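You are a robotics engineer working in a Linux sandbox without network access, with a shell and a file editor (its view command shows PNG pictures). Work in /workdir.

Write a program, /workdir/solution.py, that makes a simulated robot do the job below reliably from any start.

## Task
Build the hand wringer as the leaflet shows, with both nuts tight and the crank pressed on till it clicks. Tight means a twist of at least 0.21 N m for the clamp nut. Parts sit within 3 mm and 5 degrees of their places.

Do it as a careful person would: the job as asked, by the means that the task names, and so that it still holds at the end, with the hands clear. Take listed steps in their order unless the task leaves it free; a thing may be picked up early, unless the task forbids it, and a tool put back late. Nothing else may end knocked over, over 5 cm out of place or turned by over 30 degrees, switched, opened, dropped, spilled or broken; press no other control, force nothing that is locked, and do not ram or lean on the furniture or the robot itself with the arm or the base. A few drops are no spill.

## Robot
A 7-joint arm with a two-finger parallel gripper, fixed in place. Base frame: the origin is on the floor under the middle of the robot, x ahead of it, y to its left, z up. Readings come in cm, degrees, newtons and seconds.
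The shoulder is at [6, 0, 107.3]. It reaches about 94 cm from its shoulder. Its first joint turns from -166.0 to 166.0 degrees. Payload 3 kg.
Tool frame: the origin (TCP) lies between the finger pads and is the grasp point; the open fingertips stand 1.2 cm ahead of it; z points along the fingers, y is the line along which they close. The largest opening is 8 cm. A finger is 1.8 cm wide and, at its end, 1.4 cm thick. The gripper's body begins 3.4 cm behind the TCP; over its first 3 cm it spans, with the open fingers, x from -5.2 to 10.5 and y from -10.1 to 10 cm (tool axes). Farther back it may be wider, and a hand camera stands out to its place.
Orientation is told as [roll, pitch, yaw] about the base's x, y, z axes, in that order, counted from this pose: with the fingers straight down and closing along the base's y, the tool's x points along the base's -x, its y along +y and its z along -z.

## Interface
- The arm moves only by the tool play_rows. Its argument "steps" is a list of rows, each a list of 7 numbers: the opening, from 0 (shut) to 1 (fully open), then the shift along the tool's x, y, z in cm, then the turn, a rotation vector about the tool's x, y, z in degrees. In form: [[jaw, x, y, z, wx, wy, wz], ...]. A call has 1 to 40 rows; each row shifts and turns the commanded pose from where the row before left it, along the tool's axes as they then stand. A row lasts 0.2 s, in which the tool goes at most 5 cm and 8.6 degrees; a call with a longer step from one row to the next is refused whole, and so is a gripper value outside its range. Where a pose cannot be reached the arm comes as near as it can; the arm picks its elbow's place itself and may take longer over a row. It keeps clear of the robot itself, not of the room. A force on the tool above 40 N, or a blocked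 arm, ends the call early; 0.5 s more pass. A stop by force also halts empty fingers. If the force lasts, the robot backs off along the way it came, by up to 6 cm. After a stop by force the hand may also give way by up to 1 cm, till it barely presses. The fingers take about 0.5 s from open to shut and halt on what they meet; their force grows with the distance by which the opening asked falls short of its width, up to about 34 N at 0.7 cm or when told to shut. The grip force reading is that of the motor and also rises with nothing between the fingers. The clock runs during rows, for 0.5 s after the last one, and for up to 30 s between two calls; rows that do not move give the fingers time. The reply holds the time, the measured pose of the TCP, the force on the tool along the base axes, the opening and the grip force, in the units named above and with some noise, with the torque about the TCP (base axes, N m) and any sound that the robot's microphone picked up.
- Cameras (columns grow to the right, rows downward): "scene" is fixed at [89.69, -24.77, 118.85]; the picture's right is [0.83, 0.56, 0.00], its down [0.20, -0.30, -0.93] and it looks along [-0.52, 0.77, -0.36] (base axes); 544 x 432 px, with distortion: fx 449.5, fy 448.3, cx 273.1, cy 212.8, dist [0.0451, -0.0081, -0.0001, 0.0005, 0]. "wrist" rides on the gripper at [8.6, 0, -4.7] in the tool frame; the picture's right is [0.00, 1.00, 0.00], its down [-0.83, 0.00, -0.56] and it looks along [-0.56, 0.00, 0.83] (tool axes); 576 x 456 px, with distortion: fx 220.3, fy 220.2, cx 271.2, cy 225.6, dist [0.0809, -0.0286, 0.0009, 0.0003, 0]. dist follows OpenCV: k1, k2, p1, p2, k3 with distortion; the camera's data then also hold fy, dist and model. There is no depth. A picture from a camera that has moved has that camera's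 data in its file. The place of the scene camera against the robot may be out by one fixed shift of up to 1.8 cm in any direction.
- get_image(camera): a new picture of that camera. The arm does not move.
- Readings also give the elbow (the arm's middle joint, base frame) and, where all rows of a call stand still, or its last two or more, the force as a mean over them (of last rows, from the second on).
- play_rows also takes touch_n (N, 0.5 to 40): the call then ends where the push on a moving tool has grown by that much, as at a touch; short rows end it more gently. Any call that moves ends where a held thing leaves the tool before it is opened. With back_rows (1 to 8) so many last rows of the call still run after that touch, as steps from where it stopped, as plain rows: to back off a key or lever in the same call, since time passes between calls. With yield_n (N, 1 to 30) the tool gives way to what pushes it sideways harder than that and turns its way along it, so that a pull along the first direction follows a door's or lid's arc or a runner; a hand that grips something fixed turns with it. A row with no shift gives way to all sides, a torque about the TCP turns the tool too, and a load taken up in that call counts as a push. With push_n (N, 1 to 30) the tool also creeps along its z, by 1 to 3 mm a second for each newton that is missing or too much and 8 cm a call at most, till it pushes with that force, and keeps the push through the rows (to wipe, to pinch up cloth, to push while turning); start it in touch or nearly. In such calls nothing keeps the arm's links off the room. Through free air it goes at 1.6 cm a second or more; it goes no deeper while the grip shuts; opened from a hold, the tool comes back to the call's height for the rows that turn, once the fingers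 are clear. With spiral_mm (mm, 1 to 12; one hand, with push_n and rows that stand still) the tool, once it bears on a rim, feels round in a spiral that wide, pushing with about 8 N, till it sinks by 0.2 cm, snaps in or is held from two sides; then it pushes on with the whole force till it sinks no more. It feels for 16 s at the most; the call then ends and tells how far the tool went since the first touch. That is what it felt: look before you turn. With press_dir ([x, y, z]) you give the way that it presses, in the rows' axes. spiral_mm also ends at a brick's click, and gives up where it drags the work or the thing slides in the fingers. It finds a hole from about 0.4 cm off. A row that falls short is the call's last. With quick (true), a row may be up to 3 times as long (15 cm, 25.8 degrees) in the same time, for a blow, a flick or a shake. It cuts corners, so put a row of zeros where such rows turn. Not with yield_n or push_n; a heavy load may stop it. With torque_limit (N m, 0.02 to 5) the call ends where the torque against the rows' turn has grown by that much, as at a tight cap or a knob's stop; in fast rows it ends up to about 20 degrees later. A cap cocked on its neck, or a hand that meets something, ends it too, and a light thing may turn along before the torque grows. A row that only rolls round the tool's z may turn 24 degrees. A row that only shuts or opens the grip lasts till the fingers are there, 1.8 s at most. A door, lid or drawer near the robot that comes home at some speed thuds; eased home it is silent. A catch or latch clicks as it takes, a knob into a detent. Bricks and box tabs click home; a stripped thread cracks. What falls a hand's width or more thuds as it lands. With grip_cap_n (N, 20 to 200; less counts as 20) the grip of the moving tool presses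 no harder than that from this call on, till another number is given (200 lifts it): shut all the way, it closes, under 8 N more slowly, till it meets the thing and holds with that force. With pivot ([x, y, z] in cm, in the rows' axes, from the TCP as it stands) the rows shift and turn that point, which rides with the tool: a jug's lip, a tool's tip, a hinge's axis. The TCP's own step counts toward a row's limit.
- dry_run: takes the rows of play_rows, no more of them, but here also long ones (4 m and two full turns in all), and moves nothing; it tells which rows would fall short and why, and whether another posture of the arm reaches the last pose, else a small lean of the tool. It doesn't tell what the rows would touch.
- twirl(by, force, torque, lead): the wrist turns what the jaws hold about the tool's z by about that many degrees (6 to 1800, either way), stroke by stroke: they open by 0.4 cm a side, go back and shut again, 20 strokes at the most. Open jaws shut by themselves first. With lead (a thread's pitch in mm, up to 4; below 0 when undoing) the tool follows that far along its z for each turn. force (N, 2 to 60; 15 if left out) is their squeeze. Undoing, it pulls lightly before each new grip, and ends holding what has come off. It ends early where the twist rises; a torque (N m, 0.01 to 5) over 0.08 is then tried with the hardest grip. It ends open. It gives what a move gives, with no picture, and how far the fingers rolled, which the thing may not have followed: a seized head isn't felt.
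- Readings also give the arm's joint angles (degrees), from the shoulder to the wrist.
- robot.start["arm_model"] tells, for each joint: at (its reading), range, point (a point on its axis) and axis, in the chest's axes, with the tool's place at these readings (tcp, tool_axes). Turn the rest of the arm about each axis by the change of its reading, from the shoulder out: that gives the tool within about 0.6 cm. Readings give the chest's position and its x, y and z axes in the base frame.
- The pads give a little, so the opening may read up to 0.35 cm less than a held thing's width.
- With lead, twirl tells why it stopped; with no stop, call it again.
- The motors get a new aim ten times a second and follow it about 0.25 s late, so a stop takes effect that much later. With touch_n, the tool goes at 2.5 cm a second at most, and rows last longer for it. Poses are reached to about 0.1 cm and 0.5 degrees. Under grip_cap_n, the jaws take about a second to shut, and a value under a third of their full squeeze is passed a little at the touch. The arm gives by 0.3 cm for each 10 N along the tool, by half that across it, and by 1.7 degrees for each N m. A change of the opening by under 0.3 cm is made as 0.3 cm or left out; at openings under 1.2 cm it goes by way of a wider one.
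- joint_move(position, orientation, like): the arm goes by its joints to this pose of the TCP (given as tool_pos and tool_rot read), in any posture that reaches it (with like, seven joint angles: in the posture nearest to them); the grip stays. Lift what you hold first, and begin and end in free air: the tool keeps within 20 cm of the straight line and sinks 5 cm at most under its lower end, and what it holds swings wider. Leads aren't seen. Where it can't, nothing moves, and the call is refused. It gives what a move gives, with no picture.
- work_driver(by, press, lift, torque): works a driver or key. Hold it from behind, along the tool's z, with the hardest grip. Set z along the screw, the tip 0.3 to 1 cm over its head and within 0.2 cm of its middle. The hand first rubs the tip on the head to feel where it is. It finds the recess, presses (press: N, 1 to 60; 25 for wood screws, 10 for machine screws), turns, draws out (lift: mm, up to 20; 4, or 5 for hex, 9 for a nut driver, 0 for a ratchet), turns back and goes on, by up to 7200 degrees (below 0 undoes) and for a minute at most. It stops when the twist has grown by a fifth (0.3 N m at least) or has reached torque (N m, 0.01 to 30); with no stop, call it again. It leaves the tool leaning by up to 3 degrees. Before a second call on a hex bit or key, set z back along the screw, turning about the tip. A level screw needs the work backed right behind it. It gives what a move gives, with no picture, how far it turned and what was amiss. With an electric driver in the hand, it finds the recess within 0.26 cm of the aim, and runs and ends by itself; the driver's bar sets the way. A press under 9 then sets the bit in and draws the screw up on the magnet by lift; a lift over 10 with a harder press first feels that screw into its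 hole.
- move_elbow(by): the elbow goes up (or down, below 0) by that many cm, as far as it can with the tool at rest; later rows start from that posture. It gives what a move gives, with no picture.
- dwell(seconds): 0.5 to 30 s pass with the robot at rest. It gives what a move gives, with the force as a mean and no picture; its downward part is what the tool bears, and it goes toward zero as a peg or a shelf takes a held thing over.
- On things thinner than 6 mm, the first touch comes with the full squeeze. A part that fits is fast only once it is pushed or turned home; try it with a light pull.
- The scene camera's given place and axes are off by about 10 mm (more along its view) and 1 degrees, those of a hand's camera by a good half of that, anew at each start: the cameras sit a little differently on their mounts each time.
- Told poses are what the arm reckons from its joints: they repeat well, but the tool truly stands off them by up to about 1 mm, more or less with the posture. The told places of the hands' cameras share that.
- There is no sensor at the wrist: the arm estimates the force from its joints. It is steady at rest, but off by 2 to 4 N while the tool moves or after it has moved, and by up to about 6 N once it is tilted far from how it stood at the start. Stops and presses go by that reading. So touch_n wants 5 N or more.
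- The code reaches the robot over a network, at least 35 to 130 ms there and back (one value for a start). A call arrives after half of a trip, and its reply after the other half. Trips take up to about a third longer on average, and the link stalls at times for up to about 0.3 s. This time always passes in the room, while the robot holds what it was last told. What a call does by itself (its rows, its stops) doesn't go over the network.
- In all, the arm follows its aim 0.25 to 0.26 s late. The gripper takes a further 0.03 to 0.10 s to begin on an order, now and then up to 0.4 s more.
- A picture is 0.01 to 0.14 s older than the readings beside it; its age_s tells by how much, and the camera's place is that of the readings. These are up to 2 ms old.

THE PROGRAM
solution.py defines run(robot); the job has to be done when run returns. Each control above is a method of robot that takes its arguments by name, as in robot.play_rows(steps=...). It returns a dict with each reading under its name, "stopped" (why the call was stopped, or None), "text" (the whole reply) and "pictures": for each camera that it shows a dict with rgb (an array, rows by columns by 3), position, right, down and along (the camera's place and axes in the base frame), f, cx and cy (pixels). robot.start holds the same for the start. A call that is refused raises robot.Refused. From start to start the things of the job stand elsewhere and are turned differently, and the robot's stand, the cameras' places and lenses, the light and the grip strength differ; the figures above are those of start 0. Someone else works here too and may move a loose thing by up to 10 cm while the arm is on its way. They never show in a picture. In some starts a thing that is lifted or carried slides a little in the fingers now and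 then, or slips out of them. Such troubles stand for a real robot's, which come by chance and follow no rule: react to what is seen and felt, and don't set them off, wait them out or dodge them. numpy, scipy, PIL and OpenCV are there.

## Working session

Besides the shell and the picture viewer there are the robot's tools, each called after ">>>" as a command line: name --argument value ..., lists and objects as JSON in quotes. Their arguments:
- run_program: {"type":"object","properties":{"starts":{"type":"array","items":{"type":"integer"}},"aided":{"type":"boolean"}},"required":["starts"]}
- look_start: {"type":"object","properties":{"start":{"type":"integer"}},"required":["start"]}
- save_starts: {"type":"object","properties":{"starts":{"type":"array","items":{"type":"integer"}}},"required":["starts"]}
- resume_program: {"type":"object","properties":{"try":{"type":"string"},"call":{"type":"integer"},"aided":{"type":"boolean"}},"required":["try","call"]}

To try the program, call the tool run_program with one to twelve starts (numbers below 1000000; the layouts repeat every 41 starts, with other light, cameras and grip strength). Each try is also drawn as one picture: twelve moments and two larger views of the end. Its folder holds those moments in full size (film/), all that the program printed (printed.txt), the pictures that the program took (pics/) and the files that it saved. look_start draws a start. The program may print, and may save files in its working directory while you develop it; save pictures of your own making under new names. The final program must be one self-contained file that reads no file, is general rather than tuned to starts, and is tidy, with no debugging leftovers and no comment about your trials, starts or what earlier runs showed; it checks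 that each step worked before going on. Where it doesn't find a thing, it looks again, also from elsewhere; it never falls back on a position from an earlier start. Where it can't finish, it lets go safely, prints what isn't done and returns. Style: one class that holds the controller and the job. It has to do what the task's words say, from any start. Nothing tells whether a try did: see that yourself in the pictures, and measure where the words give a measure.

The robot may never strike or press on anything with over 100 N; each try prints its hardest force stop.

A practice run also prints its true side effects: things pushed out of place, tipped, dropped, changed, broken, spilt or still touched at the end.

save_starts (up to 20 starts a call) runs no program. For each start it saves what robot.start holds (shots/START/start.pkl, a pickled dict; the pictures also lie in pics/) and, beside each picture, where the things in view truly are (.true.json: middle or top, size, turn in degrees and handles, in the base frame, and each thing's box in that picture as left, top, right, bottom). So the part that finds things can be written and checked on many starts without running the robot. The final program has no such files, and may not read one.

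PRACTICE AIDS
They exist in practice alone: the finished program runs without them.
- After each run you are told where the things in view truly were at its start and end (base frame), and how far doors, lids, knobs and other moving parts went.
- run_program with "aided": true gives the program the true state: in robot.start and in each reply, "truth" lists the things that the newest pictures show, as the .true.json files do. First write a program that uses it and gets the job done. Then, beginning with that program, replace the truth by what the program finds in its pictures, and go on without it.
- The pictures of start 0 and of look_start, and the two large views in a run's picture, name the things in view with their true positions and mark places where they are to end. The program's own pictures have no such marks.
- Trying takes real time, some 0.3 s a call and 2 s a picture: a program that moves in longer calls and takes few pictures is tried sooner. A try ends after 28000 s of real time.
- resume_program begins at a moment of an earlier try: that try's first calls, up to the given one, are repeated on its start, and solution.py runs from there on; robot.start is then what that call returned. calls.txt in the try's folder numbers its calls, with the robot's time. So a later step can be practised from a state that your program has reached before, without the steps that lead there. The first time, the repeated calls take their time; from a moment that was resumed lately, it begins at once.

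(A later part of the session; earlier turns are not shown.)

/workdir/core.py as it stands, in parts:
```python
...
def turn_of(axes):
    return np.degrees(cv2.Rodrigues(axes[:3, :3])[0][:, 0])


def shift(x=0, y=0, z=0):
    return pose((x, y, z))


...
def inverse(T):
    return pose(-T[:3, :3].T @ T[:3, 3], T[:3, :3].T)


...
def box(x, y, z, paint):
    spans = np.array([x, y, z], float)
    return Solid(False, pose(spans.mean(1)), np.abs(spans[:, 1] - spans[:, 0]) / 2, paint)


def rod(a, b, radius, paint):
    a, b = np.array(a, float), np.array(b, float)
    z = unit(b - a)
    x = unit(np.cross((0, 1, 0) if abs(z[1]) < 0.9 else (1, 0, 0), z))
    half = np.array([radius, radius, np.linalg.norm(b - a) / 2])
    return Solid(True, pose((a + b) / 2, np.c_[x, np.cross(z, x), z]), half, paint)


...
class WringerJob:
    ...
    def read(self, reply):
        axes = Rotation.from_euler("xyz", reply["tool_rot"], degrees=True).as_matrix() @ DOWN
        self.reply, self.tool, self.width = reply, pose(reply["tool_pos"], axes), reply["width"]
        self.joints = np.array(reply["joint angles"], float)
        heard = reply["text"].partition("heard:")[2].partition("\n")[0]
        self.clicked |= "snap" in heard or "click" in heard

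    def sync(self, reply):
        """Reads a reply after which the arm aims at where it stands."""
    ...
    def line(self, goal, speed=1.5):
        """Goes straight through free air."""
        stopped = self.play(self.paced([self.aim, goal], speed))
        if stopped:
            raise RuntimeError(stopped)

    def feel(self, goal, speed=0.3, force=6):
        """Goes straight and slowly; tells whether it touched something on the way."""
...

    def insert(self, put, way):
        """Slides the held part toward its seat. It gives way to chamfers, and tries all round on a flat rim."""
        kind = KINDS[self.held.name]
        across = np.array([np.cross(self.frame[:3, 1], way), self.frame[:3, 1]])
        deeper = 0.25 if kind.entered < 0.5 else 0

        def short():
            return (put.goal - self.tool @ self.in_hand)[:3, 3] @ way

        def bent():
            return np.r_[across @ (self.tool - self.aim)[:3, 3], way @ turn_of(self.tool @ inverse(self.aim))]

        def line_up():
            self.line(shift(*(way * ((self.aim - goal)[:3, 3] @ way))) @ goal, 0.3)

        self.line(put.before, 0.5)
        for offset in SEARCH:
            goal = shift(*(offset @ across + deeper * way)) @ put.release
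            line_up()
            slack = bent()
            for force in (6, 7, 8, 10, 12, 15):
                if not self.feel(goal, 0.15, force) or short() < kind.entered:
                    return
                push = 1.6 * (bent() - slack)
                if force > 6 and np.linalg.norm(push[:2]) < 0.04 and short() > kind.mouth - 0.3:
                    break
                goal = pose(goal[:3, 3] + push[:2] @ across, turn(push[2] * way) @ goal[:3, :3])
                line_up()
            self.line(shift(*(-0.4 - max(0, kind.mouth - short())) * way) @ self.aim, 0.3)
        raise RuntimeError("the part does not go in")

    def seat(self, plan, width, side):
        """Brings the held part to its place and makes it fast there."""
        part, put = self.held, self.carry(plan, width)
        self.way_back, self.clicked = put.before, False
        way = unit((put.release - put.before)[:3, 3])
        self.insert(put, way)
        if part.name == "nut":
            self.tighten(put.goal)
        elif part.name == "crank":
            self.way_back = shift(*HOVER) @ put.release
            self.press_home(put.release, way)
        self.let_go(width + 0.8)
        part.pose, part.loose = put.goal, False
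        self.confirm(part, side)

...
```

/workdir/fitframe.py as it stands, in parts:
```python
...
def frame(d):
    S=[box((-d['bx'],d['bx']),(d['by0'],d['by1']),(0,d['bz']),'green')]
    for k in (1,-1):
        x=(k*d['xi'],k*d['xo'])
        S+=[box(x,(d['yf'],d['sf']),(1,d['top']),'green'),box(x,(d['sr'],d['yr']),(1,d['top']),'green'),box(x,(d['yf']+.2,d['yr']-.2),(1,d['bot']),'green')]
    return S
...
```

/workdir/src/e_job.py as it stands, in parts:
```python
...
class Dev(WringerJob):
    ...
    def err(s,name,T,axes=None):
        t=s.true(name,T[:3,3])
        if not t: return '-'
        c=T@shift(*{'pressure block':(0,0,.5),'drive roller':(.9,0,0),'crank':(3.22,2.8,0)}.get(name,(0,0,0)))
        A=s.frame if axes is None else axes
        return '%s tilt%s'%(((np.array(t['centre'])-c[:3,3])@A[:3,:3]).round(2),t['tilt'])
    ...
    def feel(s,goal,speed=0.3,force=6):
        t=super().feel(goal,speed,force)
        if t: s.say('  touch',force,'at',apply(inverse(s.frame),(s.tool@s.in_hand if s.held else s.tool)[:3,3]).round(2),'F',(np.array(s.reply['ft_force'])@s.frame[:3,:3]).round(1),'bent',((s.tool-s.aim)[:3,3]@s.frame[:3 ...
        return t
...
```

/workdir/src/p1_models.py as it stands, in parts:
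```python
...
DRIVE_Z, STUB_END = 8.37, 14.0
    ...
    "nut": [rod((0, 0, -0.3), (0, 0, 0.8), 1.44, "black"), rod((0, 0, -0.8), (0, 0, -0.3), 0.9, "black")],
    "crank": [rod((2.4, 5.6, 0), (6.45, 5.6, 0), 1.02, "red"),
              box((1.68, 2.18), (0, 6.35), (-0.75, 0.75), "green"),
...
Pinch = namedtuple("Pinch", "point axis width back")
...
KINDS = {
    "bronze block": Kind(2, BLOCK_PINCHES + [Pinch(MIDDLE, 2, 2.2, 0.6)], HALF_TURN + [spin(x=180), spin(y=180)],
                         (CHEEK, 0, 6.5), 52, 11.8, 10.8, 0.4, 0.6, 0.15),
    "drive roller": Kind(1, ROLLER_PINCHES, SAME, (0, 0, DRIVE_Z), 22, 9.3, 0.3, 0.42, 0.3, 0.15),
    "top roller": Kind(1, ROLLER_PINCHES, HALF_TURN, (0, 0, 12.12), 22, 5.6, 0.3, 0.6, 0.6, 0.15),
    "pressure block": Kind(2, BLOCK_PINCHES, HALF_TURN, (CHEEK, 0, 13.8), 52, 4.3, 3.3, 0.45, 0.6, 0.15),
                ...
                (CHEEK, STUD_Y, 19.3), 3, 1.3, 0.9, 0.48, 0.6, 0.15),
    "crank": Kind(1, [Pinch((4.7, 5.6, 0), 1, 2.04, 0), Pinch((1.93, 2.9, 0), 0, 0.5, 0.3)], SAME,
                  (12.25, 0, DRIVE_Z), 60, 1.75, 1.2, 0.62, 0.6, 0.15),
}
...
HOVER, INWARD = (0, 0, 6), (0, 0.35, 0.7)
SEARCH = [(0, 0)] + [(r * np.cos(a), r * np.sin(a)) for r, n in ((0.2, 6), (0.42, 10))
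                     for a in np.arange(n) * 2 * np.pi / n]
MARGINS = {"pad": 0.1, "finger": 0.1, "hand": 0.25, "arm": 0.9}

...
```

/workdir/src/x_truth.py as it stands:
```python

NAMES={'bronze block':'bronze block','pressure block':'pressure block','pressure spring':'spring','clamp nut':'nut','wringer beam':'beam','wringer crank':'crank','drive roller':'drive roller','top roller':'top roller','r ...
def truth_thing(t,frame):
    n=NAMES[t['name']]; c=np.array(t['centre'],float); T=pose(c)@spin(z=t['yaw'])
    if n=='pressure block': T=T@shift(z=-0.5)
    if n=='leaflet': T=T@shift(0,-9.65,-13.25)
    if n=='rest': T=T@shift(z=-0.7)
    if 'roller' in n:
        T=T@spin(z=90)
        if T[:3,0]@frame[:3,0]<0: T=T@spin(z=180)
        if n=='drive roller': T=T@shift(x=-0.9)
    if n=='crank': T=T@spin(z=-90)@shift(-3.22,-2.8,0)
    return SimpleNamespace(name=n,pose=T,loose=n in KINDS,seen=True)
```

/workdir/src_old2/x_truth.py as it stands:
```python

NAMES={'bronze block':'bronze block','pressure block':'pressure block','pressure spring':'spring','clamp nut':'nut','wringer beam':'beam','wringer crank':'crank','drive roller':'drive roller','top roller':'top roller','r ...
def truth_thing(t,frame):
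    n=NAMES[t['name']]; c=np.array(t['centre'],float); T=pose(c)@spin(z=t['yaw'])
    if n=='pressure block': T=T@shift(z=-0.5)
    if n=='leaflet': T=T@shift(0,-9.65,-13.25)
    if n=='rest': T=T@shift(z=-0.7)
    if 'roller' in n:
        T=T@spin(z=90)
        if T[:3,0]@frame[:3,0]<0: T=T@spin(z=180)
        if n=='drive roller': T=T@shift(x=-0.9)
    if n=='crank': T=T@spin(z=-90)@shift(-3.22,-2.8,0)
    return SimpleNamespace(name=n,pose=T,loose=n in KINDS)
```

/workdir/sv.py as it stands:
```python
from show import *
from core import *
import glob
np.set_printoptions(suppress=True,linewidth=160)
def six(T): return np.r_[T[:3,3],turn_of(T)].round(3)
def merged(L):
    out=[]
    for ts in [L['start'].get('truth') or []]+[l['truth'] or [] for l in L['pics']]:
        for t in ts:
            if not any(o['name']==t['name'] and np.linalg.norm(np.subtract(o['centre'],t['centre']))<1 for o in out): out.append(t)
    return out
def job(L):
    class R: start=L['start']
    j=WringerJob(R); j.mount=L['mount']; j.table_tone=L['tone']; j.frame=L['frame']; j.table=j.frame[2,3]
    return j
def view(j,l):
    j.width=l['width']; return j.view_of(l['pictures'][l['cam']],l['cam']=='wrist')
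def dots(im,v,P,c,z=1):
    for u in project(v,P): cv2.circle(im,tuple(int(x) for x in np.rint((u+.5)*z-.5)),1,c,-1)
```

View /tmp/a.png

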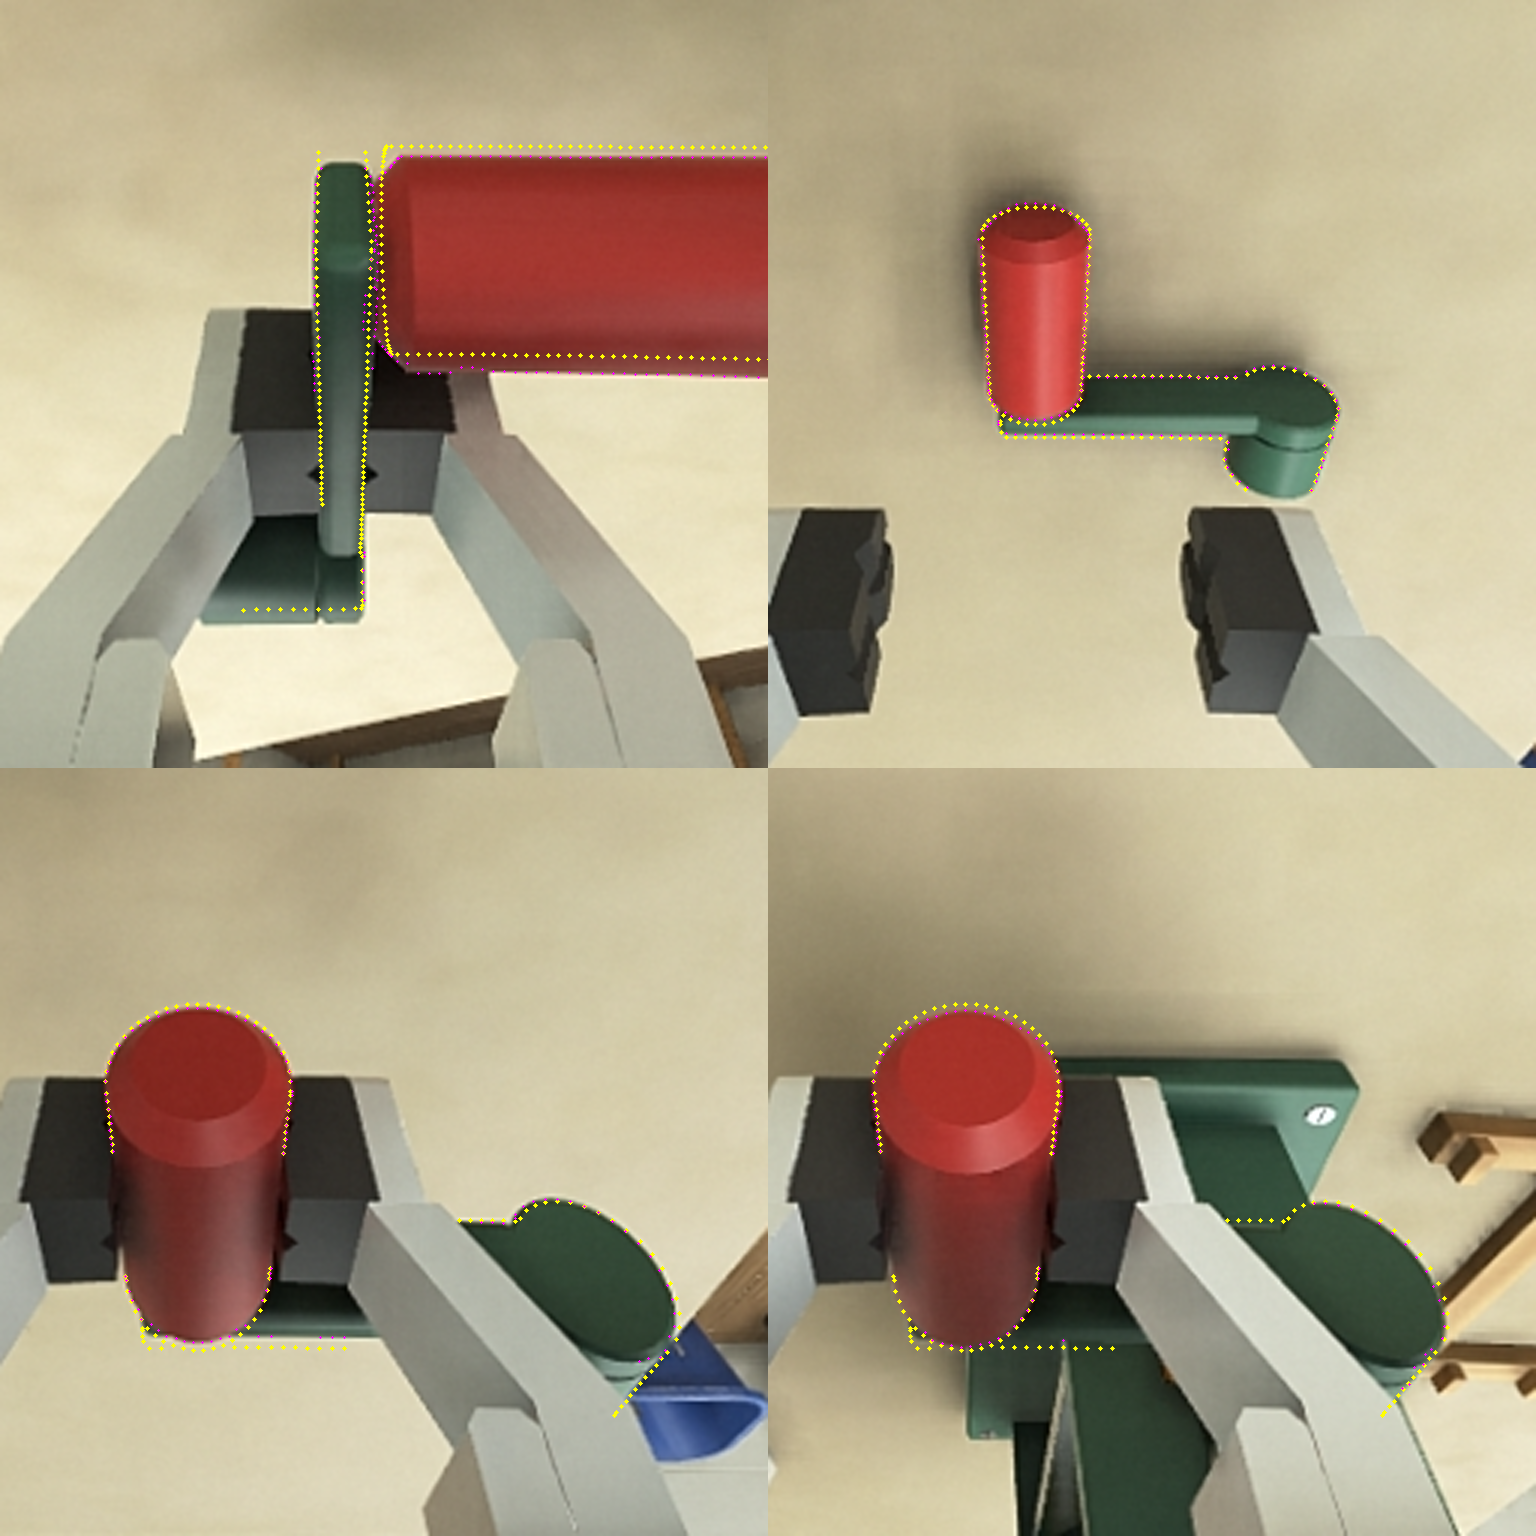

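```bash
cd /workdir && python3 - <<'E'
p='src/p1_models.py'; s=open(p).read()
a=s.index('    "crank": [rod((2.4'); b=s.index('}\nSKINS')
s=s[:a]+'''    "crank": [rod((2.55, 5.6, 0), (6.4, 5.6, 0), 1.0, "red"), rod((2.28, 5.6, 0), (6.68, 5.6, 0), 0.7, "red"),
              box((1.7, 2.22), (0, 6.3), (-0.7, 0.7), "green"), rod((0, 0, 0), (2.2, 0, 0), 1.0, "green")],
'''+s[b:]
s=s.replace("Pinch((4.7, 5.6, 0), 1, 2.04, 0)","Pinch((5.1, 5.6, 0), 1, 2.0, 0)").replace("(12.25, 0, DRIVE_Z), 60, 1.75, 1.2","(12.3, 0, DRIVE_Z), 60, 1.7, 1.2")
a=s.index('SEARCH = '); b=s.index('MARGINS =')
s=s[:a]+'''SEARCH = [0.14 * np.array([0.866 * i, j + i / 2]) for i, j in product(range(-3, 4), repeat=2) if abs(i + j) < 4]
'''+s[b:]
open(p,'w').write(s)
p='src/p6_job.py'; s=open(p).read()
a=s.index('    def insert('); b=s.index('    def seat(')
s=s[:a]+'''    def insert(self, put, way):
        """Slides the held part toward its seat. Where it meets a rim, it tries next to where it got deepest."""
        kind = KINDS[self.held.name]
        across = np.array([np.cross(self.frame[:3, 1], way), self.frame[:3, 1]])
        deeper = 0.25 if kind.entered < 0.5 else 0
        untried, tried = list(SEARCH), []

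        def short():
            return (put.goal - self.tool @ self.in_hand)[:3, 3] @ way

        def doubt(offset):
            best = min((left for _, left in tried), default=0)
            return np.linalg.norm(offset) + sum(min(0.3, np.linalg.norm(offset - other)) * max(-1, 1 - 16 * (left - best))
                                                for other, left in tried)

        self.line(put.before, 0.5)
        while untried:
            offset = untried.pop(np.argmin([doubt(offset) for offset in untried]))
            goal = shift(*(offset @ across + deeper * way)) @ put.release
            self.line(shift(*(way * ((self.aim - goal)[:3, 3] @ way))) @ goal, 0.3)
            for force in (6, 10, 15):
                if not self.feel(goal, 0.15, force) or short() < kind.entered:
                    return
                if short() > kind.mouth - 0.35:
                    break
            tried.append((offset, short()))
            self.line(shift(*(-0.4 * way)) @ self.aim, 0.3)
        raise RuntimeError("the part does not go in")

'''+s[b:]
open(p,'w').write(s)
p='src/e_job.py'; s=open(p).read()
s=s.replace("(3.22,2.8,0)","(3.35,2.8,0)").replace(",'bent',((s.tool-s.aim)[:3,3]@s.frame[:3,:3]).round(2),(turn_of(s.tool@inverse(s.aim))@s.frame[:3,:3]).round(1))",")")
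open(p,'w').write(s)
p='src/p3_arm.py'; s=open(p).read()
s=s.replace('''        heard = reply["text"].partition("heard:")[2].partition("\\n")[0]
        self.clicked |= "snap" in heard or "click" in heard
''','''        self.clicked |= any(word in str(reply.get("heard")) for word in ("snap", "click"))
''')
open(p,'w').write(s)
E
./mk.sh x_lib.py x_truth.py e_job.py
cat > /tmp/s.py <<'E'
import sys; sys.path.insert(0,'/workdir')
from core import *
rng=np.random.default_rng(0)
for mode in ('slot','round'):
  for sig in (.08,.15):
    ns=[]
    for _ in range(500):
        c=rng.normal(0,sig,2); untried,tried=list(SEARCH),[]
        def doubt(offset):
            best = min((left for _, left in tried), default=0)
            return np.linalg.norm(offset) + sum(min(0.3, np.linalg.norm(offset - other)) * max(-1, 1 - 16 * (left - best)) for other, left in tried)
        n=0
        while untried:
            o=untried.pop(np.argmin([doubt(x) for x in untried])); n+=1
            d=o+rng.normal(0,.03,2)-c
            if mode=='round': r=np.hypot(*d)-.1; depth=None if r<0 else min(0,r-.15)
            else:
                r=abs(d[1])-.09; depth=min(0,(r-.2)*.8) if r>0 else (None if abs(d[0])<.13 else -.3)
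            if depth is None: break
            tried.append((o,depth+rng.normal(0,.012)))
        else: n=99
        ns.append(n)
    print(mode,sig,np.percentile(ns,[50,75,90,99]))
E
python3 /tmp/s.py
```

```text
slot 0.08 [ 1.    3.    6.   20.01]
slot 0.15 [ 4.    7.   13.1  23.01]
round 0.08 [ 2.  4.  5. 99.]
round 0.15 [ 4.  6.  9. 99.]
```

>>> run_program --starts '[2,5,7,8,9,10]' --aided true

```text
start 2: the program ran to its end; ended at 662 s after 148 calls; force stops 0; side effects: none; picture: runs/028_start2/film.png
truly, at the start (base frame, cm): drive roller middle [24.0, 44.4, 76.7], turned -131.0 degrees; top roller middle [19.1, 40.1, 76.7], turned -131.0 degrees; bronze block middle [8.7, 55.3, 75.1], turned 31.0 degrees; pressure block middle [33.1, 67.1, 75.4], turned 62.0 degrees; pressure spring middle [32.2, 26.5, 75.2], turned -48.0 degrees; bronze block middle [16.3, 33.0, 75.1], turned -15.0 degrees; pressure block middle [44.3, 56.4, 75.4], turned -119.0 degrees; pressure spring middle [48.9, 44.4, 75.2], turned 151.0 degrees; wringer beam middle [11.9, 83.2, 74.6], turned -162.0 degrees; clamp nut middle [68.9, 34.7, 74.8], turned -38.0 degrees; clamp nut middle [47.0, 34.0, 74.8], turned 41.0 degrees; wringer crank middle [19.4, 69.1, 75.0], turned 59.0 degrees; roller rest middle [21.1, 42.4, 74.7], turned -41.0 degrees
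truly, at the end (base frame, cm): drive roller middle [32.5, 52.4, 82.4], turned -135.0 degrees; top roller middle [31.8, 53.1, 86.1], turned -135.0 degrees; bronze block middle [39.7, 45.3, 80.5], turned 135.0 degrees; pressure block middle [33.1, 67.1, 75.4], turned 62.0 degrees; pressure spring middle [32.2, 26.5, 75.2], turned -48.0 degrees; bronze block middle [24.0, 60.8, 80.5], turned 135.0 degrees; pressure block middle [44.3, 56.4, 75.4], turned -119.0 degrees; pressure spring middle [48.9, 44.4, 75.2], turned 151.0 degrees; wringer beam middle [11.9, 83.2, 74.6], turned -162.0 degrees; clamp nut middle [68.9, 34.7, 74.8], turned -38.0 degrees; clamp nut middle [47.0, 34.0, 74.8], turned 41.0 degrees; wringer crank middle [19.4, 69.1, 75.0], turned 59.0 degrees; wringer leaflet middle [49.8, 76.0, 87.3], turned -39.0 degrees
pressure block: no clear way
pressure block: no clear way
pressure block: no clear way
pressure block: no clear way
Stopped: gave up on the pressure block. Not fitted: pressure block, pressure block, spring, spring, beam, nut,

start 5: the program ran to its end; ended at 1231 s after 440 calls; force stops 0; side effects: none; picture: runs/028_start5/film.png
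truly, at the start (base frame, cm): drive roller middle [24.9, 32.7, 76.7], turned -134.0 degrees; top roller middle [19.8, 28.7, 76.7], turned -134.0 degrees; bronze block middle [11.7, 43.2, 75.1], turned 171.0 degrees; pressure block middle [3.0, 45.6, 75.4], turned 119.0 degrees; pressure spring middle [56.5, 32.1, 75.2], turned 12.0 degrees; bronze block middle [38.2, 21.2, 75.1], turned -74.0 degrees; pressure block middle [49.9, 39.3, 75.4], turned 81.0 degrees; pressure spring middle [61.5, 22.2, 75.2], turned -37.0 degrees; wringer beam middle [1.2, 60.1, 74.6], turned 146.0 degrees; clamp nut middle [71.7, 39.3, 74.8], turned -69.0 degrees; clamp nut middle [59.1, 17.9, 74.8], turned -49.0 degrees; wringer crank middle [23.8, 65.9, 75.0], turned 84.0 degrees; roller rest middle [21.9, 30.9, 74.7], turned -44.0 degrees
truly, at the end (base frame, cm): drive roller middle [32.5, 45.4, 82.4], turned -135.0 degrees; top roller middle [31.8, 45.9, 86.1], turned 45.0 degrees; bronze block middle [24.1, 53.8, 80.5], turned 135.0 degrees; pressure block middle [24.0, 53.8, 88.3], turned 135.0 degrees; pressure spring middle [39.6, 38.3, 89.9], turned 162.0 degrees; bronze block middle [39.6, 38.2, 80.5], turned 134.0 degrees; pressure block middle [39.6, 38.2, 88.3], turned -44.0 degrees; pressure spring middle [24.1, 53.8, 89.9], turned 93.0 degrees; wringer beam middle [32.5, 46.7, 91.9], turned -45.0 degrees; clamp nut middle [41.1, 39.7, 93.3], turned -79.0 degrees; clamp nut middle [25.5, 55.2, 93.3], turned -17.0 degrees; wringer crank middle [23.8, 65.9, 75.0], turned 84.0 degrees
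crank: no clear way
crank: no clear way
crank: no clear way
crank: no clear way
Stopped: gave up on the crank. Not fitted: crank.

start 7: the program ran to its end; ended at 921 s after 242 calls; force stops 0; side effects: none; picture: runs/028_start7/film.png
truly, at the start (base frame, cm): drive roller middle [28.7, 34.8, 76.7], turned -134.0 degrees; top roller middle [23.6, 30.8, 76.7], turned -134.0 degrees; bronze block middle [15.9, 59.4, 75.1], turned -150.0 degrees; pressure block middle [1.6, 67.6, 75.4], turned -118.0 degrees; pressure spring middle [58.5, 23.6, 75.2], turned 122.0 degrees; bronze block middle [40.2, 32.3, 75.1], turned 152.0 degrees; pressure block middle [58.6, 30.9, 75.4], turned -72.0 degrees; pressure spring middle [68.0, 38.1, 75.2], turned 135.0 degrees; wringer beam middle [16.9, 78.3, 74.6], turned 40.0 degrees; clamp nut middle [40.4, 59.5, 74.8], turned -131.0 degrees; clamp nut middle [56.5, 36.3, 74.8], turned 86.0 degrees; wringer crank middle [19.4, 66.7, 75.0], turned 58.0 degrees
truly, at the end (base frame, cm): drive roller middle [36.0, 48.9, 82.4], turned -135.0 degrees; top roller middle [35.4, 49.4, 86.1], turned 45.0 degrees; pressure block middle [27.5, 57.3, 88.3], turned 135.0 degrees; bronze block middle [27.5, 57.3, 80.5], turned 135.0 degrees; pressure spring middle [27.6, 57.3, 89.9], turned -71.0 degrees; wringer beam middle [36.0, 50.3, 91.9], turned -45.0 degrees; clamp nut middle [40.4, 59.5, 74.8], turned -131.0 degrees; clamp nut middle [44.6, 43.2, 93.3], turned 65.0 degrees; wringer crank middle [19.4, 66.7, 75.0], turned 58.0 degrees
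nut: no clear way
nut: no clear way
nut: no clear way
nut: no clear way
Stopped: gave up on the nut. Not fitted: nut, crank.

start 8: the program ran to its end; ended at 114 s after 42 calls; force stops 0; side effects: wr bush1 is still touched; picture: runs/028_start8/film.png
truly, at the start (base frame, cm): drive roller middle [31.0, 36.8, 76.7], turned -135.0 degrees; top roller middle [25.8, 32.9, 76.7], turned -135.0 degrees; bronze block middle [12.6, 61.9, 75.1], turned 19.0 degrees; pressure block middle [16.0, 51.5, 75.4], turned 65.0 degrees; pressure spring middle [48.5, 53.8, 75.2], turned -146.0 degrees; bronze block middle [24.4, 25.4, 75.1], turned 31.0 degrees; pressure block middle [42.9, 23.4, 75.4], turned 99.0 degrees; pressure spring middle [45.3, 14.0, 75.2], turned -149.0 degrees; wringer beam middle [9.9, 73.3, 74.6], turned 60.0 degrees; clamp nut middle [50.2, 48.6, 74.8], turned 114.0 degrees; clamp nut middle [51.4, 23.7, 74.8], turned -170.0 degrees; wringer crank middle [22.8, 65.3, 75.0], turned 53.0 degrees; roller rest middle [27.9, 35.0, 74.7], turned -45.0 degrees; wringer leaflet middle [58.3, 68.3, 87.3], turned -46.0 degrees
truly, at the end (base frame, cm): drive roller middle [31.0, 36.8, 76.7], turned -135.0 degrees; top roller middle [25.8, 32.9, 76.7], turned -135.0 degrees; pressure block middle [16.0, 51.5, 75.4], turned 65.0 degrees; pressure spring middle [48.5, 53.8, 75.2], turned -146.0 degrees; bronze block middle [24.2, 24.1, 81.0], turned 29.0 degrees; pressure block middle [42.9, 23.4, 75.4], turned 99.0 degrees; pressure spring middle [45.3, 14.0, 75.2], turned -149.0 degrees; wringer beam middle [9.9, 73.3, 74.6], turned 60.0 degrees; clamp nut middle [50.2, 48.6, 74.8], turned 114.0 degrees; clamp nut middle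 [51.4, 23.7, 74.8], turned -170.0 degrees; wringer crank middle [22.8, 65.3, 75.0], turned 53.0 degrees; roller rest middle [27.9, 35.0, 74.7], turned -45.0 degrees
bronze block: no clear way
bronze block: no clear way
bronze block: no clear way
bronze block: no clear way
Stopped: gave up on the bronze block. Not fitted: bronze block, bronze block, drive roller, top roller, pressu

start 9: the program ran to its end; ended at 1086 s after 291 calls; force stops 0; side effects: none; picture: runs/028_start9/film.png
truly, at the start (base frame, cm): drive roller middle [26.0, 45.0, 76.7], turned -138.0 degrees; top roller middle [20.6, 41.4, 76.7], turned -138.0 degrees; bronze block middle [33.7, 74.7, 75.1], turned -115.0 degrees; pressure block middle [22.6, 59.6, 75.4], turned -34.0 degrees; pressure spring middle [47.7, 60.0, 75.2], turned -20.0 degrees; bronze block middle [54.7, 41.0, 75.1], turned 108.0 degrees; pressure block middle [57.5, 49.1, 75.4], turned -44.0 degrees; pressure spring middle [47.3, 38.5, 75.2], turned 167.0 degrees; wringer beam middle [0.7, 76.7, 74.6], turned -94.0 degrees; clamp nut middle [38.5, 33.3, 74.8], turned 15.0 degrees; clamp nut middle [49.1, 32.8, 74.8], turned -49.0 degrees; wringer crank middle [21.3, 68.2, 75.0], turned 60.0 degrees
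truly, at the end (base frame, cm): drive roller middle [39.5, 52.5, 82.4], turned -135.0 degrees; top roller middle [38.9, 53.1, 86.1], turned 45.0 degrees; pressure block middle [31.1, 60.9, 88.3], turned 135.0 degrees; bronze block middle [46.6, 45.2, 80.5], turned 135.0 degrees; pressure block middle [46.7, 45.3, 88.3], turned 135.0 degrees; pressure spring middle [46.6, 45.3, 89.9], turned -106.0 degrees; wringer beam middle [39.6, 53.8, 91.9], turned -45.0 degrees; clamp nut middle [32.6, 62.3, 93.3], turned -22.0 degrees; clamp nut middle [48.2, 46.7, 93.3], turned -60.0 degrees; wringer crank middle [50.0, 42.0, 79.6], turned 46.0 degrees; wringer leaflet middle [61.8, 72.0, 87.3], turned -29.0 degrees
crank: no clear way
The wringer is built.

start 10: the program ran to its end; ended at 125 s after 33 calls; force stops 0; side effects: none; picture: runs/028_start10/film.png
truly, at the start (base frame, cm): drive roller middle [39.1, 37.6, 76.7], turned -131.0 degrees; top roller middle [34.2, 33.3, 76.7], turned -131.0 degrees; bronze block middle [14.2, 81.4, 75.1], turned 164.0 degrees; pressure block middle [23.1, 57.4, 75.4], turned -74.0 degrees; pressure spring middle [55.0, 24.4, 75.2], turned 107.0 degrees; bronze block middle [45.3, 61.2, 75.1], turned 164.0 degrees; pressure block middle [64.1, 25.6, 75.4], turned -100.0 degrees; pressure spring middle [49.5, 19.6, 75.2], turned -151.0 degrees; wringer beam middle [13.4, 63.5, 74.6], turned 52.0 degrees; clamp nut middle [59.0, 37.2, 74.8], turned 94.0 degrees; clamp nut middle [46.2, 15.7, 74.8], turned -140.0 degrees; wringer crank middle [30.2, 66.0, 75.0], turned 56.0 degrees; roller rest middle [36.2, 35.6, 74.7], turned -41.0 degrees
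truly, at the end (base frame, cm): drive roller middle [39.1, 37.6, 76.7], turned -131.0 degrees; top roller middle [34.2, 33.3, 76.7], turned -131.0 degrees; bronze block middle [50.2, 41.7, 80.5], turned -45.0 degrees; pressure block middle [23.1, 57.4, 75.4], turned -74.0 degrees; pressure spring middle [55.0, 24.4, 75.2], turned 107.0 degrees; bronze block middle [45.3, 61.2, 75.1], turned 164.0 degrees; pressure block middle [64.1, 25.6, 75.4], turned -100.0 degrees; pressure spring middle [49.5, 19.6, 75.2], turned -151.0 degrees; wringer beam middle [13.4, 63.5, 74.6], turned 52.0 degrees; clamp nut middle [59.0, 37.2, 74.8], turned 94.0 degrees; clamp nut middle [46.2, 15.7, 74.8], turned -140.0 degrees; wringer crank middle [30.2, 66.0, 75.0], turned 56.0 degrees; roller rest middle [36.2, 35.6, 74.7], turned -41.0 degrees; wringer leaflet middle [53.5, 72.7, 87.3], turned -48.0 degrees
bronze block: no way to take it
bronze block: no way to take it
bronze block: no way to take it
bronze block: no way to take it
Stopped: gave up on the bronze block. Not fitted: bronze block, drive roller, top roller, pressure block, pres
```

```bash
cd /workdir; for s in 2 5 7 8 9 10; do echo "== $s"; cut -c1-150 runs/028_start$s/log.txt | grep -v "fit \|painted\|twirl\|hold w\|touch\|seated\|STEP\|heard" | uniq | awk '{k=$0; sub(/^\[[^]]*\]/,"",k); sub(/cpu.*/,"",k); if(!(k in seen)){print; seen[k]=1}}' | grep -v "^  #" ; done; ls shots | wc -l; cat plantest.py
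```

```text
== 2
[12 21] frame [ 31.72   53.081  74.001  -0.     -0.001 -44.941] mount [ 0.01  -0.523  0.422 -0.245 -0.414 -0.371] unseen []
[12 21] awkward ['pressure block', 'beam'] cpu 51
[12 21] take bronze block [-18.  -14.8   1.1] lean 0 w 1.9 jaw 3.9 q3 0 plan_seating cpu 65
bronze block: a part is not where it lay
[65 267] take bronze block [  3.2 -25.2   1.1] lean 0 w 1.9 jaw 3.9 q3 -0 plan_seating cpu 173
[91 335] take drive roller [ -0.3 -11.7   2.7] lean 0 w 3.8 jaw 5.8 q3 0 plan_seating cpu 188
[110 398] take top roller [  0.2 -18.1   2.7] lean 0 w 3.8 jaw 5.8 q3 0 plan_seating cpu 203
[128 454] take pressure block [ 6.5 11.2  0.9] lean 14 w 3.0 jaw 5.0 q3 0 plan_setting_down cpu 224
pressure block: no clear way
Stopped: gave up on the pressure block. Not fitted: pressure block, pressure block, spring, spring, beam, nut, nut, crank.
== 5
[15 26] frame [ 31.632  45.921  74.001  -0.003   0.002 -45.051] mount [-0.322  0.404  1.016 -0.118  0.036  0.273] unseen []
[15 26] awkward [] cpu 33
[15 26] take bronze block [ 22.  -13.    1.1] lean 0 w 1.9 jaw 3.9 q3 0 plan_seating cpu 33
[38 105] take bronze block [-12.2 -16.2   1.1] lean 0 w 1.9 jaw 3.2 q3 0 plan_seating cpu 35
[58 146] take drive roller [  3.6 -14.3   2.7] lean 0 w 3.8 jaw 5.8 q3 0 plan_seating cpu 37
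[77 196] take top roller [  3.7 -20.7   2.7] lean 0 w 3.8 jaw 5.8 q3 -0 plan_seating cpu 40
[97 249] take pressure block [17.5  8.   0.9] lean 7 w 1.9 jaw 3.9 q3 66 plan_seating cpu 44
[114 292] take pressure block [-20.  -20.7   0.9] lean 0 w 1.9 jaw 3.9 q3 0 plan_seating cpu 46
pressure block: a part is not where it lay
[122 317] take pressure block [-23.2 -15.    0.9] lean 0 w 1.9 jaw 3.9 q3 0 plan_seating cpu 48
[147 364] take spring [27.2  7.6  1.2] lean 0 w 1.5 jaw 3.5 q3 0 plan_seating cpu 49
[163 404] take spring [37.7  4.2  1.2] lean 0 w 1.5 jaw 3.5 q3 0 plan_seating cpu 52
spring: the part does not go in
[292 593] take spring [30.  -2.   1.2] lean 0 w 1.5 jaw 3.5 q3 0 plan_seating cpu 54
spring: the part lies otherwise than planned for
[294 596] take spring [30.  -2.6  1.2] lean 0 w 1.5 jaw 3.5 q3 0 plan_seating cpu 54
[342 666] take beam [-31.7 -11.7   0.6] lean 0 w 4.6 jaw 6.6 q3 0 plan_seating cpu 56
[359 708] take nut [32.7 23.4  0.8] lean 0 w 3.0 jaw 5.0 q3 -0 plan_seating cpu 58
[384 934] take nut [38.9 -0.5  0.8] lean 0 w 3.0 jaw 5.0 q3 0 plan_seating cpu 59
[409 1138] take crank [-20.6   4.1   1. ] lean 0 w 2.0 jaw 4.0 q3 -64 plan_seating cpu 65
crank: no clear way
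Stopped: gave up on the crank. Not fitted: crank.
== 7
[13 22] frame [ 35.378  49.554  74.008   0.     -0.002 -45.053] mount [ 0.279  0.259 -0.205 -0.624  0.003  0.112] unseen []
[13 22] awkward [] cpu 61
[13 22] take bronze block [-20.8  -6.8   1.1] lean 0 w 1.9 jaw 3.9 q3 0 plan_seating cpu 61
[30 89] take bronze block [15.6 -8.7  1.1] lean 0 w 1.9 jaw 3.9 q3 0 plan_seating cpu 63
[50 126] take drive roller [  4.9 -15.1   2.7] lean 0 w 3.8 jaw 5.8 q3 0 plan_seating cpu 64
[69 175] take top roller [  4.9 -21.5   2.7] lean 0 w 3.8 jaw 5.8 q3 0 plan_seating cpu 67
[87 222] take pressure block [29.6  3.3  0.9] lean 0 w 1.9 jaw 3.9 q3 0 plan_seating cpu 69
[102 255] take pressure block [-36.7 -11.1   0.9] lean 0 w 1.9 jaw 3.9 q3 -0 plan_seating cpu 70
[128 303] take spring [34.6 -2.   1.2] lean 0 w 1.5 jaw 3.5 q3 0 plan_seating cpu 71
[155 351] take spring [31.2 15.1  1.2] lean 0 w 1.5 jaw 3.5 q3 -0 plan_seating cpu 72
[170 385] take beam [-33.4   7.4   0.6] lean 0 w 4.6 jaw 6.6 q3 -0 plan_seating cpu 73
[187 420] take nut [24.3  5.6  0.8] lean 0 w 3.0 jaw 5.0 q3 34 plan_seating cpu 80
[211 650] take nut [-3.4 10.6  0.8] lean 28 w 3.0 jaw 5.0 q3 -0 plan_setting_down cpu 103
nut: no clear way
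Stopped: gave up on the nut. Not fitted: nut, crank.
== 8
[13 21] frame [ 38.815  45.947  74.009  -0.002   0.001 -45.05 ] mount [ 0.175  0.422 -1.289 -0.294 -0.137 -0.262] unseen []
[13 21] awkward [] cpu 66
[13 21] take bronze block [  4.3 -24.7   1.1] lean 7 w 1.9 jaw 3.9 q3 16 plan_seating cpu 69
bronze block: stopped in row 6: the held thing left the tool; the commanded pose is now the measured one
[24 75] take bronze block [  5.2 -25.8   1.1] lean 0 w 1.9 jaw 3.9 q3 83 plan_seating cpu 76
bronze block: no clear way
Stopped: gave up on the bronze block. Not fitted: bronze block, bronze block, drive roller, top roller, pressure block, pressure block, spring, spring
== 9
[12 21] frame [ 38.871  53.011  73.998  -0.004   0.    -44.982] mount [-0.224 -0.251 -0.42  -0.251  0.327  0.01 ] unseen []
[12 21] awkward [] cpu 51
[12 21] take bronze block [19.6  2.7  1.1] lean 0 w 1.9 jaw 3.9 q3 34 plan_seating cpu 55
[33 92] take bronze block [-18.9  11.6   1.1] lean 7 w 3.0 jaw 5.0 q3 -62 plan_setting_down cpu 63
[48 132] take bronze block [-24.  -14.    1.1] lean 0 w 1.9 jaw 3.9 q3 0 plan_seating cpu 65
[67 173] take drive roller [ -4.3 -14.8   2.7] lean 0 w 3.8 jaw 5.8 q3 0 plan_seating cpu 67
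[86 222] take top roller [ -4.7 -21.1   2.7] lean 0 w 3.8 jaw 5.8 q3 0 plan_seating cpu 69
[104 266] take pressure block [15.9 10.3  0.9] lean 14 w 1.9 jaw 3.9 q3 -32 plan_seating cpu 74
[120 310] take pressure block [-16.1  -6.9   0.9] lean 7 w 1.9 jaw 3.2 q3 1 plan_seating cpu 79
[138 351] take spring [16.2 -4.2  1.2] lean 14 w 1.5 jaw 3.5 q3 -2 plan_seating cpu 83
[153 384] take spring [ 1.3 11.1  1.2] lean 7 w 1.5 jaw 3.5 q3 -0 plan_seating cpu 85
[170 421] take beam [-43.7 -10.2   0.6] lean 0 w 4.6 jaw 6.6 q3 0 plan_seating cpu 88
[187 456] take nut [21.5 -7.   0.8] lean 0 w 3.0 jaw 5.0 q3 0 plan_seating cpu 90
[219 710] take nut [ 13.7 -14.2   0.8] lean 0 w 3.0 jaw 5.0 q3 0 plan_seating cpu 91
[250 987] take crank [-25.7  -5.3   1. ] lean 7 w 2.0 jaw 4.0 q3 -0 plan_seating cpu 96
crank: no clear way
[271 1035] take crank [-28. -16.   1.] lean 0 w 2.0 jaw 4.0 q3 0 plan_seating cpu 103
The wringer is built.
== 10
[13 21] frame [ 42.453  49.488  74.012  -0.004   0.001 -45.055] mount [ 0.186  0.321 -1.184 -0.438  0.537 -0.022] unseen []
[13 21] awkward ['bronze block'] cpu 31
[13 21] take bronze block [-42.5   2.6   1.1] lean 14 w 1.9 jaw 3.9 q3 0 plan_seating cpu 35
bronze block: no way to take it
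Stopped: gave up on the bronze block. Not fitted: bronze block, drive roller, top roller, pressure block, pressure block, spring, spring, beam, nut, n
43
from sv import *
import time
exec(open('src/x_truth.py').read())
for run in sys.argv[1:]:
    L=load(run); j=job(L); j.frame[2,3]=74; j.table=74
    j.things=[SimpleNamespace(name='frame',pose=j.frame,loose=False)]+[truth_thing(t,j.frame) for t in merged(L)]
    j.map_room(); j.ground=cv2.convexHull(j.cloud[j.cloud[:,2]<76.5,:2].astype(np.float32))
    out=[]; t0=time.time(); start={id(t):(t.pose,t.loose) for t in j.things}
    def mv(part):
        g=j.plan_move(part)
        return g and '%.0f/%.0f>%s'%(lean(g.tool),g.joints[2],apply(inverse(j.frame),g.put.goal[:3,3])[:2].round())
    for name,side in STEPS:
        c=[t for t in j.things if t.name==name and t.loose]
        if not c: out.append(name[:4]+':missing'); continue
        part=c[0]; seat=j.seat_of(name,side); t=time.time()
        g=j.plan_pick(part,lambda g:j.plan_seating(name,seat,g.in_hand,g.width))
        xy=apply(inverse(j.frame),part.pose[:3,3])[:2].round()
        if g: out.append('%s:%.0f/%.0f'%(name[:3],lean(g.tool),g.joints[2])); part.pose=g.put.goal
        else:
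            m=mv(part); tag='RELOC'
            if not m:
                now={id(t):t.pose for t in j.things}
                for t in j.things:
                    if t.name!='bronze block': t.pose=start[id(t)][0]
                m=mv(part); tag='EARLY'
                for t in j.things: t.pose=now[id(t)]
            out.append('%s:%s%s r%.0f'%(name[:3],tag+m if m else 'FAIL',xy,j.polar(part.pose)[1])); part.pose=seat
        part.loose=False
    print(run,'%.0fs'%(time.time()-t0),' '.join(out),flush=True)
```

```bash
cd /workdir && echo "== 8"; cut -c1-260 runs/028_start8/log.txt | sed -n 4,22p;  echo "== 5"; cut -c1-130 runs/028_start5/log.txt | awk '/take spring/{f=1} /STEP beam/{f=0} f' | awk '/touch/{n++; if(n>7 && n%6) next} {print}'; echo "== 2";  cut -c1-130 runs/028_start2/log.txt | sed -n 4,14p
```

```text
== 8
[13 21] take bronze block [  4.3 -24.7   1.1] lean 7 w 1.9 jaw 3.9 q3 16 plan_seating cpu 69
[15 57]   fit settle 1 [ 0.02 -0.06  0.    0.   -0.   -0.82] q0.89
  #19 play_rows {'steps': 7} t 64.3 p [24.28, 25.36, 80.93] [0.1, 7.1, 120.0] F [-1.2, -2.1, 1.0] M [0.15, -0.03, 0.11] w 0.0 34.1 q [32, 2, 18, 167, -29, 15, -40] stopped in row 6: the held thing left the tool; the commanded pose is now the measured one 
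bronze block: stopped in row 6: the held thing left the tool; the commanded pose is now the measured one
[24 75] take bronze block [  5.2 -25.8   1.1] lean 0 w 1.9 jaw 3.9 q3 83 plan_seating cpu 76
[28 94]   fit settle 1 [ 0.05 -0.    0.   -0.   -0.   -1.17] q0.89
[33 103]   fit check_hold 1 [ 0.01  0.05  0.09 -0.06  0.86  0.06] q0.84
[33 103]   hold w 1.81 truth-est (tool) [-0.09 -0.01  0.04] tilt0
bronze block: no clear way
[34 103]   fit check_hold 1 [ 0.01  0.05  0.09 -0.09  1.21  0.06] q0.82
[34 103]   hold w 1.81 truth-est (tool) [-0.09 -0.01  0.14] tilt0
bronze block: no clear way
[35 103]   fit check_hold 1 [ 0.01  0.05  0.08 -0.1   1.47  0.06] q0.84
[35 103]   hold w 1.81 truth-est (tool) [-0.09 -0.01  0.14] tilt0
bronze block: no clear way
[36 103]   fit check_hold 1 [ 0.02  0.05  0.08 -0.08  0.98  0.05] q0.84
[36 103]   hold w 1.81 truth-est (tool) [-0.09 -0.01  0.14] tilt0
bronze block: no clear way
[37 103]   fit check_hold 1 [ 0.    0.05  0.09 -0.09  1.13  0.06] q0.82
== 5
[147 364] take spring [27.2  7.6  1.2] lean 0 w 1.5 jaw 3.5 q3 0 plan_seating cpu 49
[150 376]   fit settle 1 [ 0.15 -0.03 -0.    0.   -0.    0.  ] q0.57
[155 384]   fit check_hold 1 [-0.19  0.06  0.05 -0.44 -0.93 -0.  ] q0.47
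[155 384]   hold w 1.44 truth-est (tool) [-0.05 -0.02 -0.1 ] tilt0
[157 390]   fit check_hold 1 [ 0.02  0.04 -0.12 -0.28  0.37  0.  ] q0.38
[157 390]   hold w 1.44 truth-est (tool) [ 0.02  0.08 -0.07] tilt0
[163 404]   painted 151 0.84
[163 404]   seated truth-seat [ 0.02  0.25 -0.  ] tilt1
[163 404] STEP spring call 163
[163 404] take spring [37.7  4.2  1.2] lean 0 w 1.5 jaw 3.5 q3 0 plan_seating cpu 52
[165 412]   fit settle 1 [ 0.14 -0.   -0.    0.   -0.    0.01] q0.50
[170 419]   fit check_hold 1 [-0.5   0.07  0.37 -0.34 -4.13 -0.  ] q0.66
[170 419]   hold w 1.42 truth-est (tool) [ 0.48 -0.14 -0.45] tilt0
[172 426]   fit check_hold 1 [ 0.03  0.02 -0.08 -0.17  0.48 -0.02] q0.37
[172 426]   hold w 1.42 truth-est (tool) [ 0.62 -0.14 -0.41] tilt4
[175 434]   touch 6 at [-11.     0.04  17.93] F [ 0.4 -1.   1.7]
[178 438]   touch 6 at [-10.91  -0.08  17.94] F [ 1.3 -1.6 -0.3]
[181 442]   touch 6 at [-10.87   0.06  17.93] F [ 1.4 -2.   2. ]
[184 446]   touch 6 at [-10.97   0.1   17.92] F [ 1.6 -1.2  1.3]
[187 450]   touch 6 at [-11.12   0.07  17.94] F [2.  0.4 1.1]
[190 453]   touch 6 at [-11.11  -0.07  17.93] F [ 2.4 -1.6  0.2]
[193 457]   touch 6 at [-10.98  -0.15  17.92] F [ 2.1 -0.6  1.4]
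[208 476]   touch 6 at [-10.6    0.19  17.91] F [ 0.9 -1.7  0.1]
[226 499]   touch 6 at [-11.13  -0.44  17.74] F [ 0.8 -2.5  1.4]
[244 523]   touch 6 at [-11.27  -0.24  17.83] F [ 1.2 -2.2  0.5]
[262 547]   touch 6 at [-11.27   0.12  17.83] F [ 1.5 -1.3  0.9]
[280 570]   touch 6 at [-10.8    0.08  17.86] F [ 1.8 -1.   1.2]
spring: the part does not go in
[286 577]   fit check_hold 1 [ 0.    0.01 -0.16 -0.02  0.5  -0.  ] q0.39
[286 577]   hold w 1.42 truth-est (tool) [ 0.6  -0.04 -0.55] tilt4
[288 585]   fit check_hold 1 [-0.21  0.04  0.01 -0.26 -1.27 -0.03] q0.68
[288 585]   hold w 1.42 truth-est (tool) [ 0.38 -0.13 -0.59] tilt4
[292 593] take spring [30.  -2.   1.2] lean 0 w 1.5 jaw 3.5 q3 0 plan_seating cpu 54
[294 596]   fit settle 1 [-0.44 -0.43 -0.    0.   -0.    0.01] q0.48
spring: the part lies otherwise than planned for
[294 596] take spring [30.  -2.6  1.2] lean 0 w 1.5 jaw 3.5 q3 0 plan_seating cpu 54
[296 597]   fit settle 1 [-0.   -0.01 -0.    0.   -0.   -0.  ] q0.50
[301 605]   fit check_hold 1 [-0.4   0.06  0.41 -0.35 -3.71 -0.  ] q0.64
[301 605]   hold w 1.43 truth-est (tool) [ 0.35 -0.18 -0.38] tilt0
[303 612]   fit check_hold 1 [ 0.05  0.   -0.1  -0.    1.12 -0.  ] q0.37
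[303 612]   hold w 1.43 truth-est (tool) [ 0.62 -0.03 -0.37] tilt4
[318 635]   touch 6 at [-11.06  -0.09  17.99] F [ 1.3 -1.7  1.7]
[336 657]   touch 6 at [-10.79  -0.36  17.81] F [ 0.3 -0.8  0.1]
[342 666]   painted 196 0.81
[342 666]   seated truth-seat [ 0.1   0.23 -0.  ] tilt1
== 2
[12 21] take bronze block [-18.  -14.8   1.1] lean 0 w 1.9 jaw 3.9 q3 0 plan_seating cpu 65
[14 57]   fit settle 1 [ 0.04 -0.11  0.   -0.   -0.   -0.61] q0.90
bronze block: a part is not where it lay
[18 67] take bronze block [-18.  -14.8   1.1] lean 0 w 1.9 jaw 3.9 q3 0 plan_seating cpu 82
[20 88]   fit settle 1 [ 0.04 -0.1   0.   -0.   -0.   -0.75] q0.90
bronze block: a part is not where it lay
[24 98] take bronze block [-18.  -14.8   1.1] lean 0 w 1.9 jaw 3.9 q3 0 plan_seating cpu 97
[26 118]   fit settle 1 [ 0.03 -0.09  0.   -0.   -0.   -0.79] q0.90
bronze block: a part is not where it lay
[30 128] take bronze block [-18.  -14.8   1.1] lean 0 w 1.9 jaw 3.9 q3 0 plan_seating cpu 111
[32 146]   fit settle 1 [ 0.03 -0.07  0.   -0.   -0.   -0.93] q0.90
```

```bash
cd /workdir && for s in 2 5 7 9 10; do echo "== $s"; cut -c1-150 runs/028_start$s/log.txt | awk '/\] take /{n=$4" "$5; if(t) printf "%s:%d ", pn, t; pn=n; t=0} /touch/{t++} END{print ""}'; done; grep -h "hold w" runs/028_start*/log.txt | awk '{gsub(/[\[\]]/," "); x=$8;y=$9;z=$10; if (x*x>0.03||y*y>0.03||z*z>0.03) print}' | head -30
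```

```text
== 2
bronze block:3 drive roller:1 top roller:1 
== 5
bronze block:2 bronze block:1 drive roller:1 top roller:1 pressure block:1 pressure block:4 spring [37.7:37 spring [30.:12 nut [32.7:2 nut [38.9:2 
== 7
bronze block:1 drive roller:2 top roller:1 pressure block:3 spring [34.6:4 nut [24.3:1 
== 9
top roller:1 pressure block:1 pressure block:1 nut [21.5:3 nut [:2 
== 10

 102 370    hold w 3.74 truth-est (tool)   0.19 -0.03 -0.    tilt90
 45 120    hold w 1.81 truth-est (tool)  -0.32 -0.04 -0.02  tilt0
 47 125    hold w 1.81 truth-est (tool)  -0.29  0.05 -0.04  tilt0
 106 272    hold w 1.81 truth-est (tool)   0.11 -0.03 -0.21  tilt0
 108 279    hold w 1.81 truth-est (tool)  -0.18 -0.05 -0.23  tilt7
 170 419    hold w 1.42 truth-est (tool)   0.48 -0.14 -0.45  tilt0
 172 426    hold w 1.42 truth-est (tool)   0.62 -0.14 -0.41  tilt4
 286 577    hold w 1.42 truth-est (tool)   0.6  -0.04 -0.55  tilt4
 288 585    hold w 1.42 truth-est (tool)   0.38 -0.13 -0.59  tilt4
 301 605    hold w 1.43 truth-est (tool)   0.35 -0.18 -0.38  tilt0
 303 612    hold w 1.43 truth-est (tool)   0.62 -0.03 -0.37  tilt4
 95 241    hold w 3.74 truth-est (tool)  -0.05 -0.05 -0.18  tilt90
 278 1049    hold w 1.96 truth-est (tool)  -0.19 -0.07  0.05  tilt90
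 280 1058    hold w 1.96 truth-est (tool)  -0.18  0.05  0.    tilt90
```

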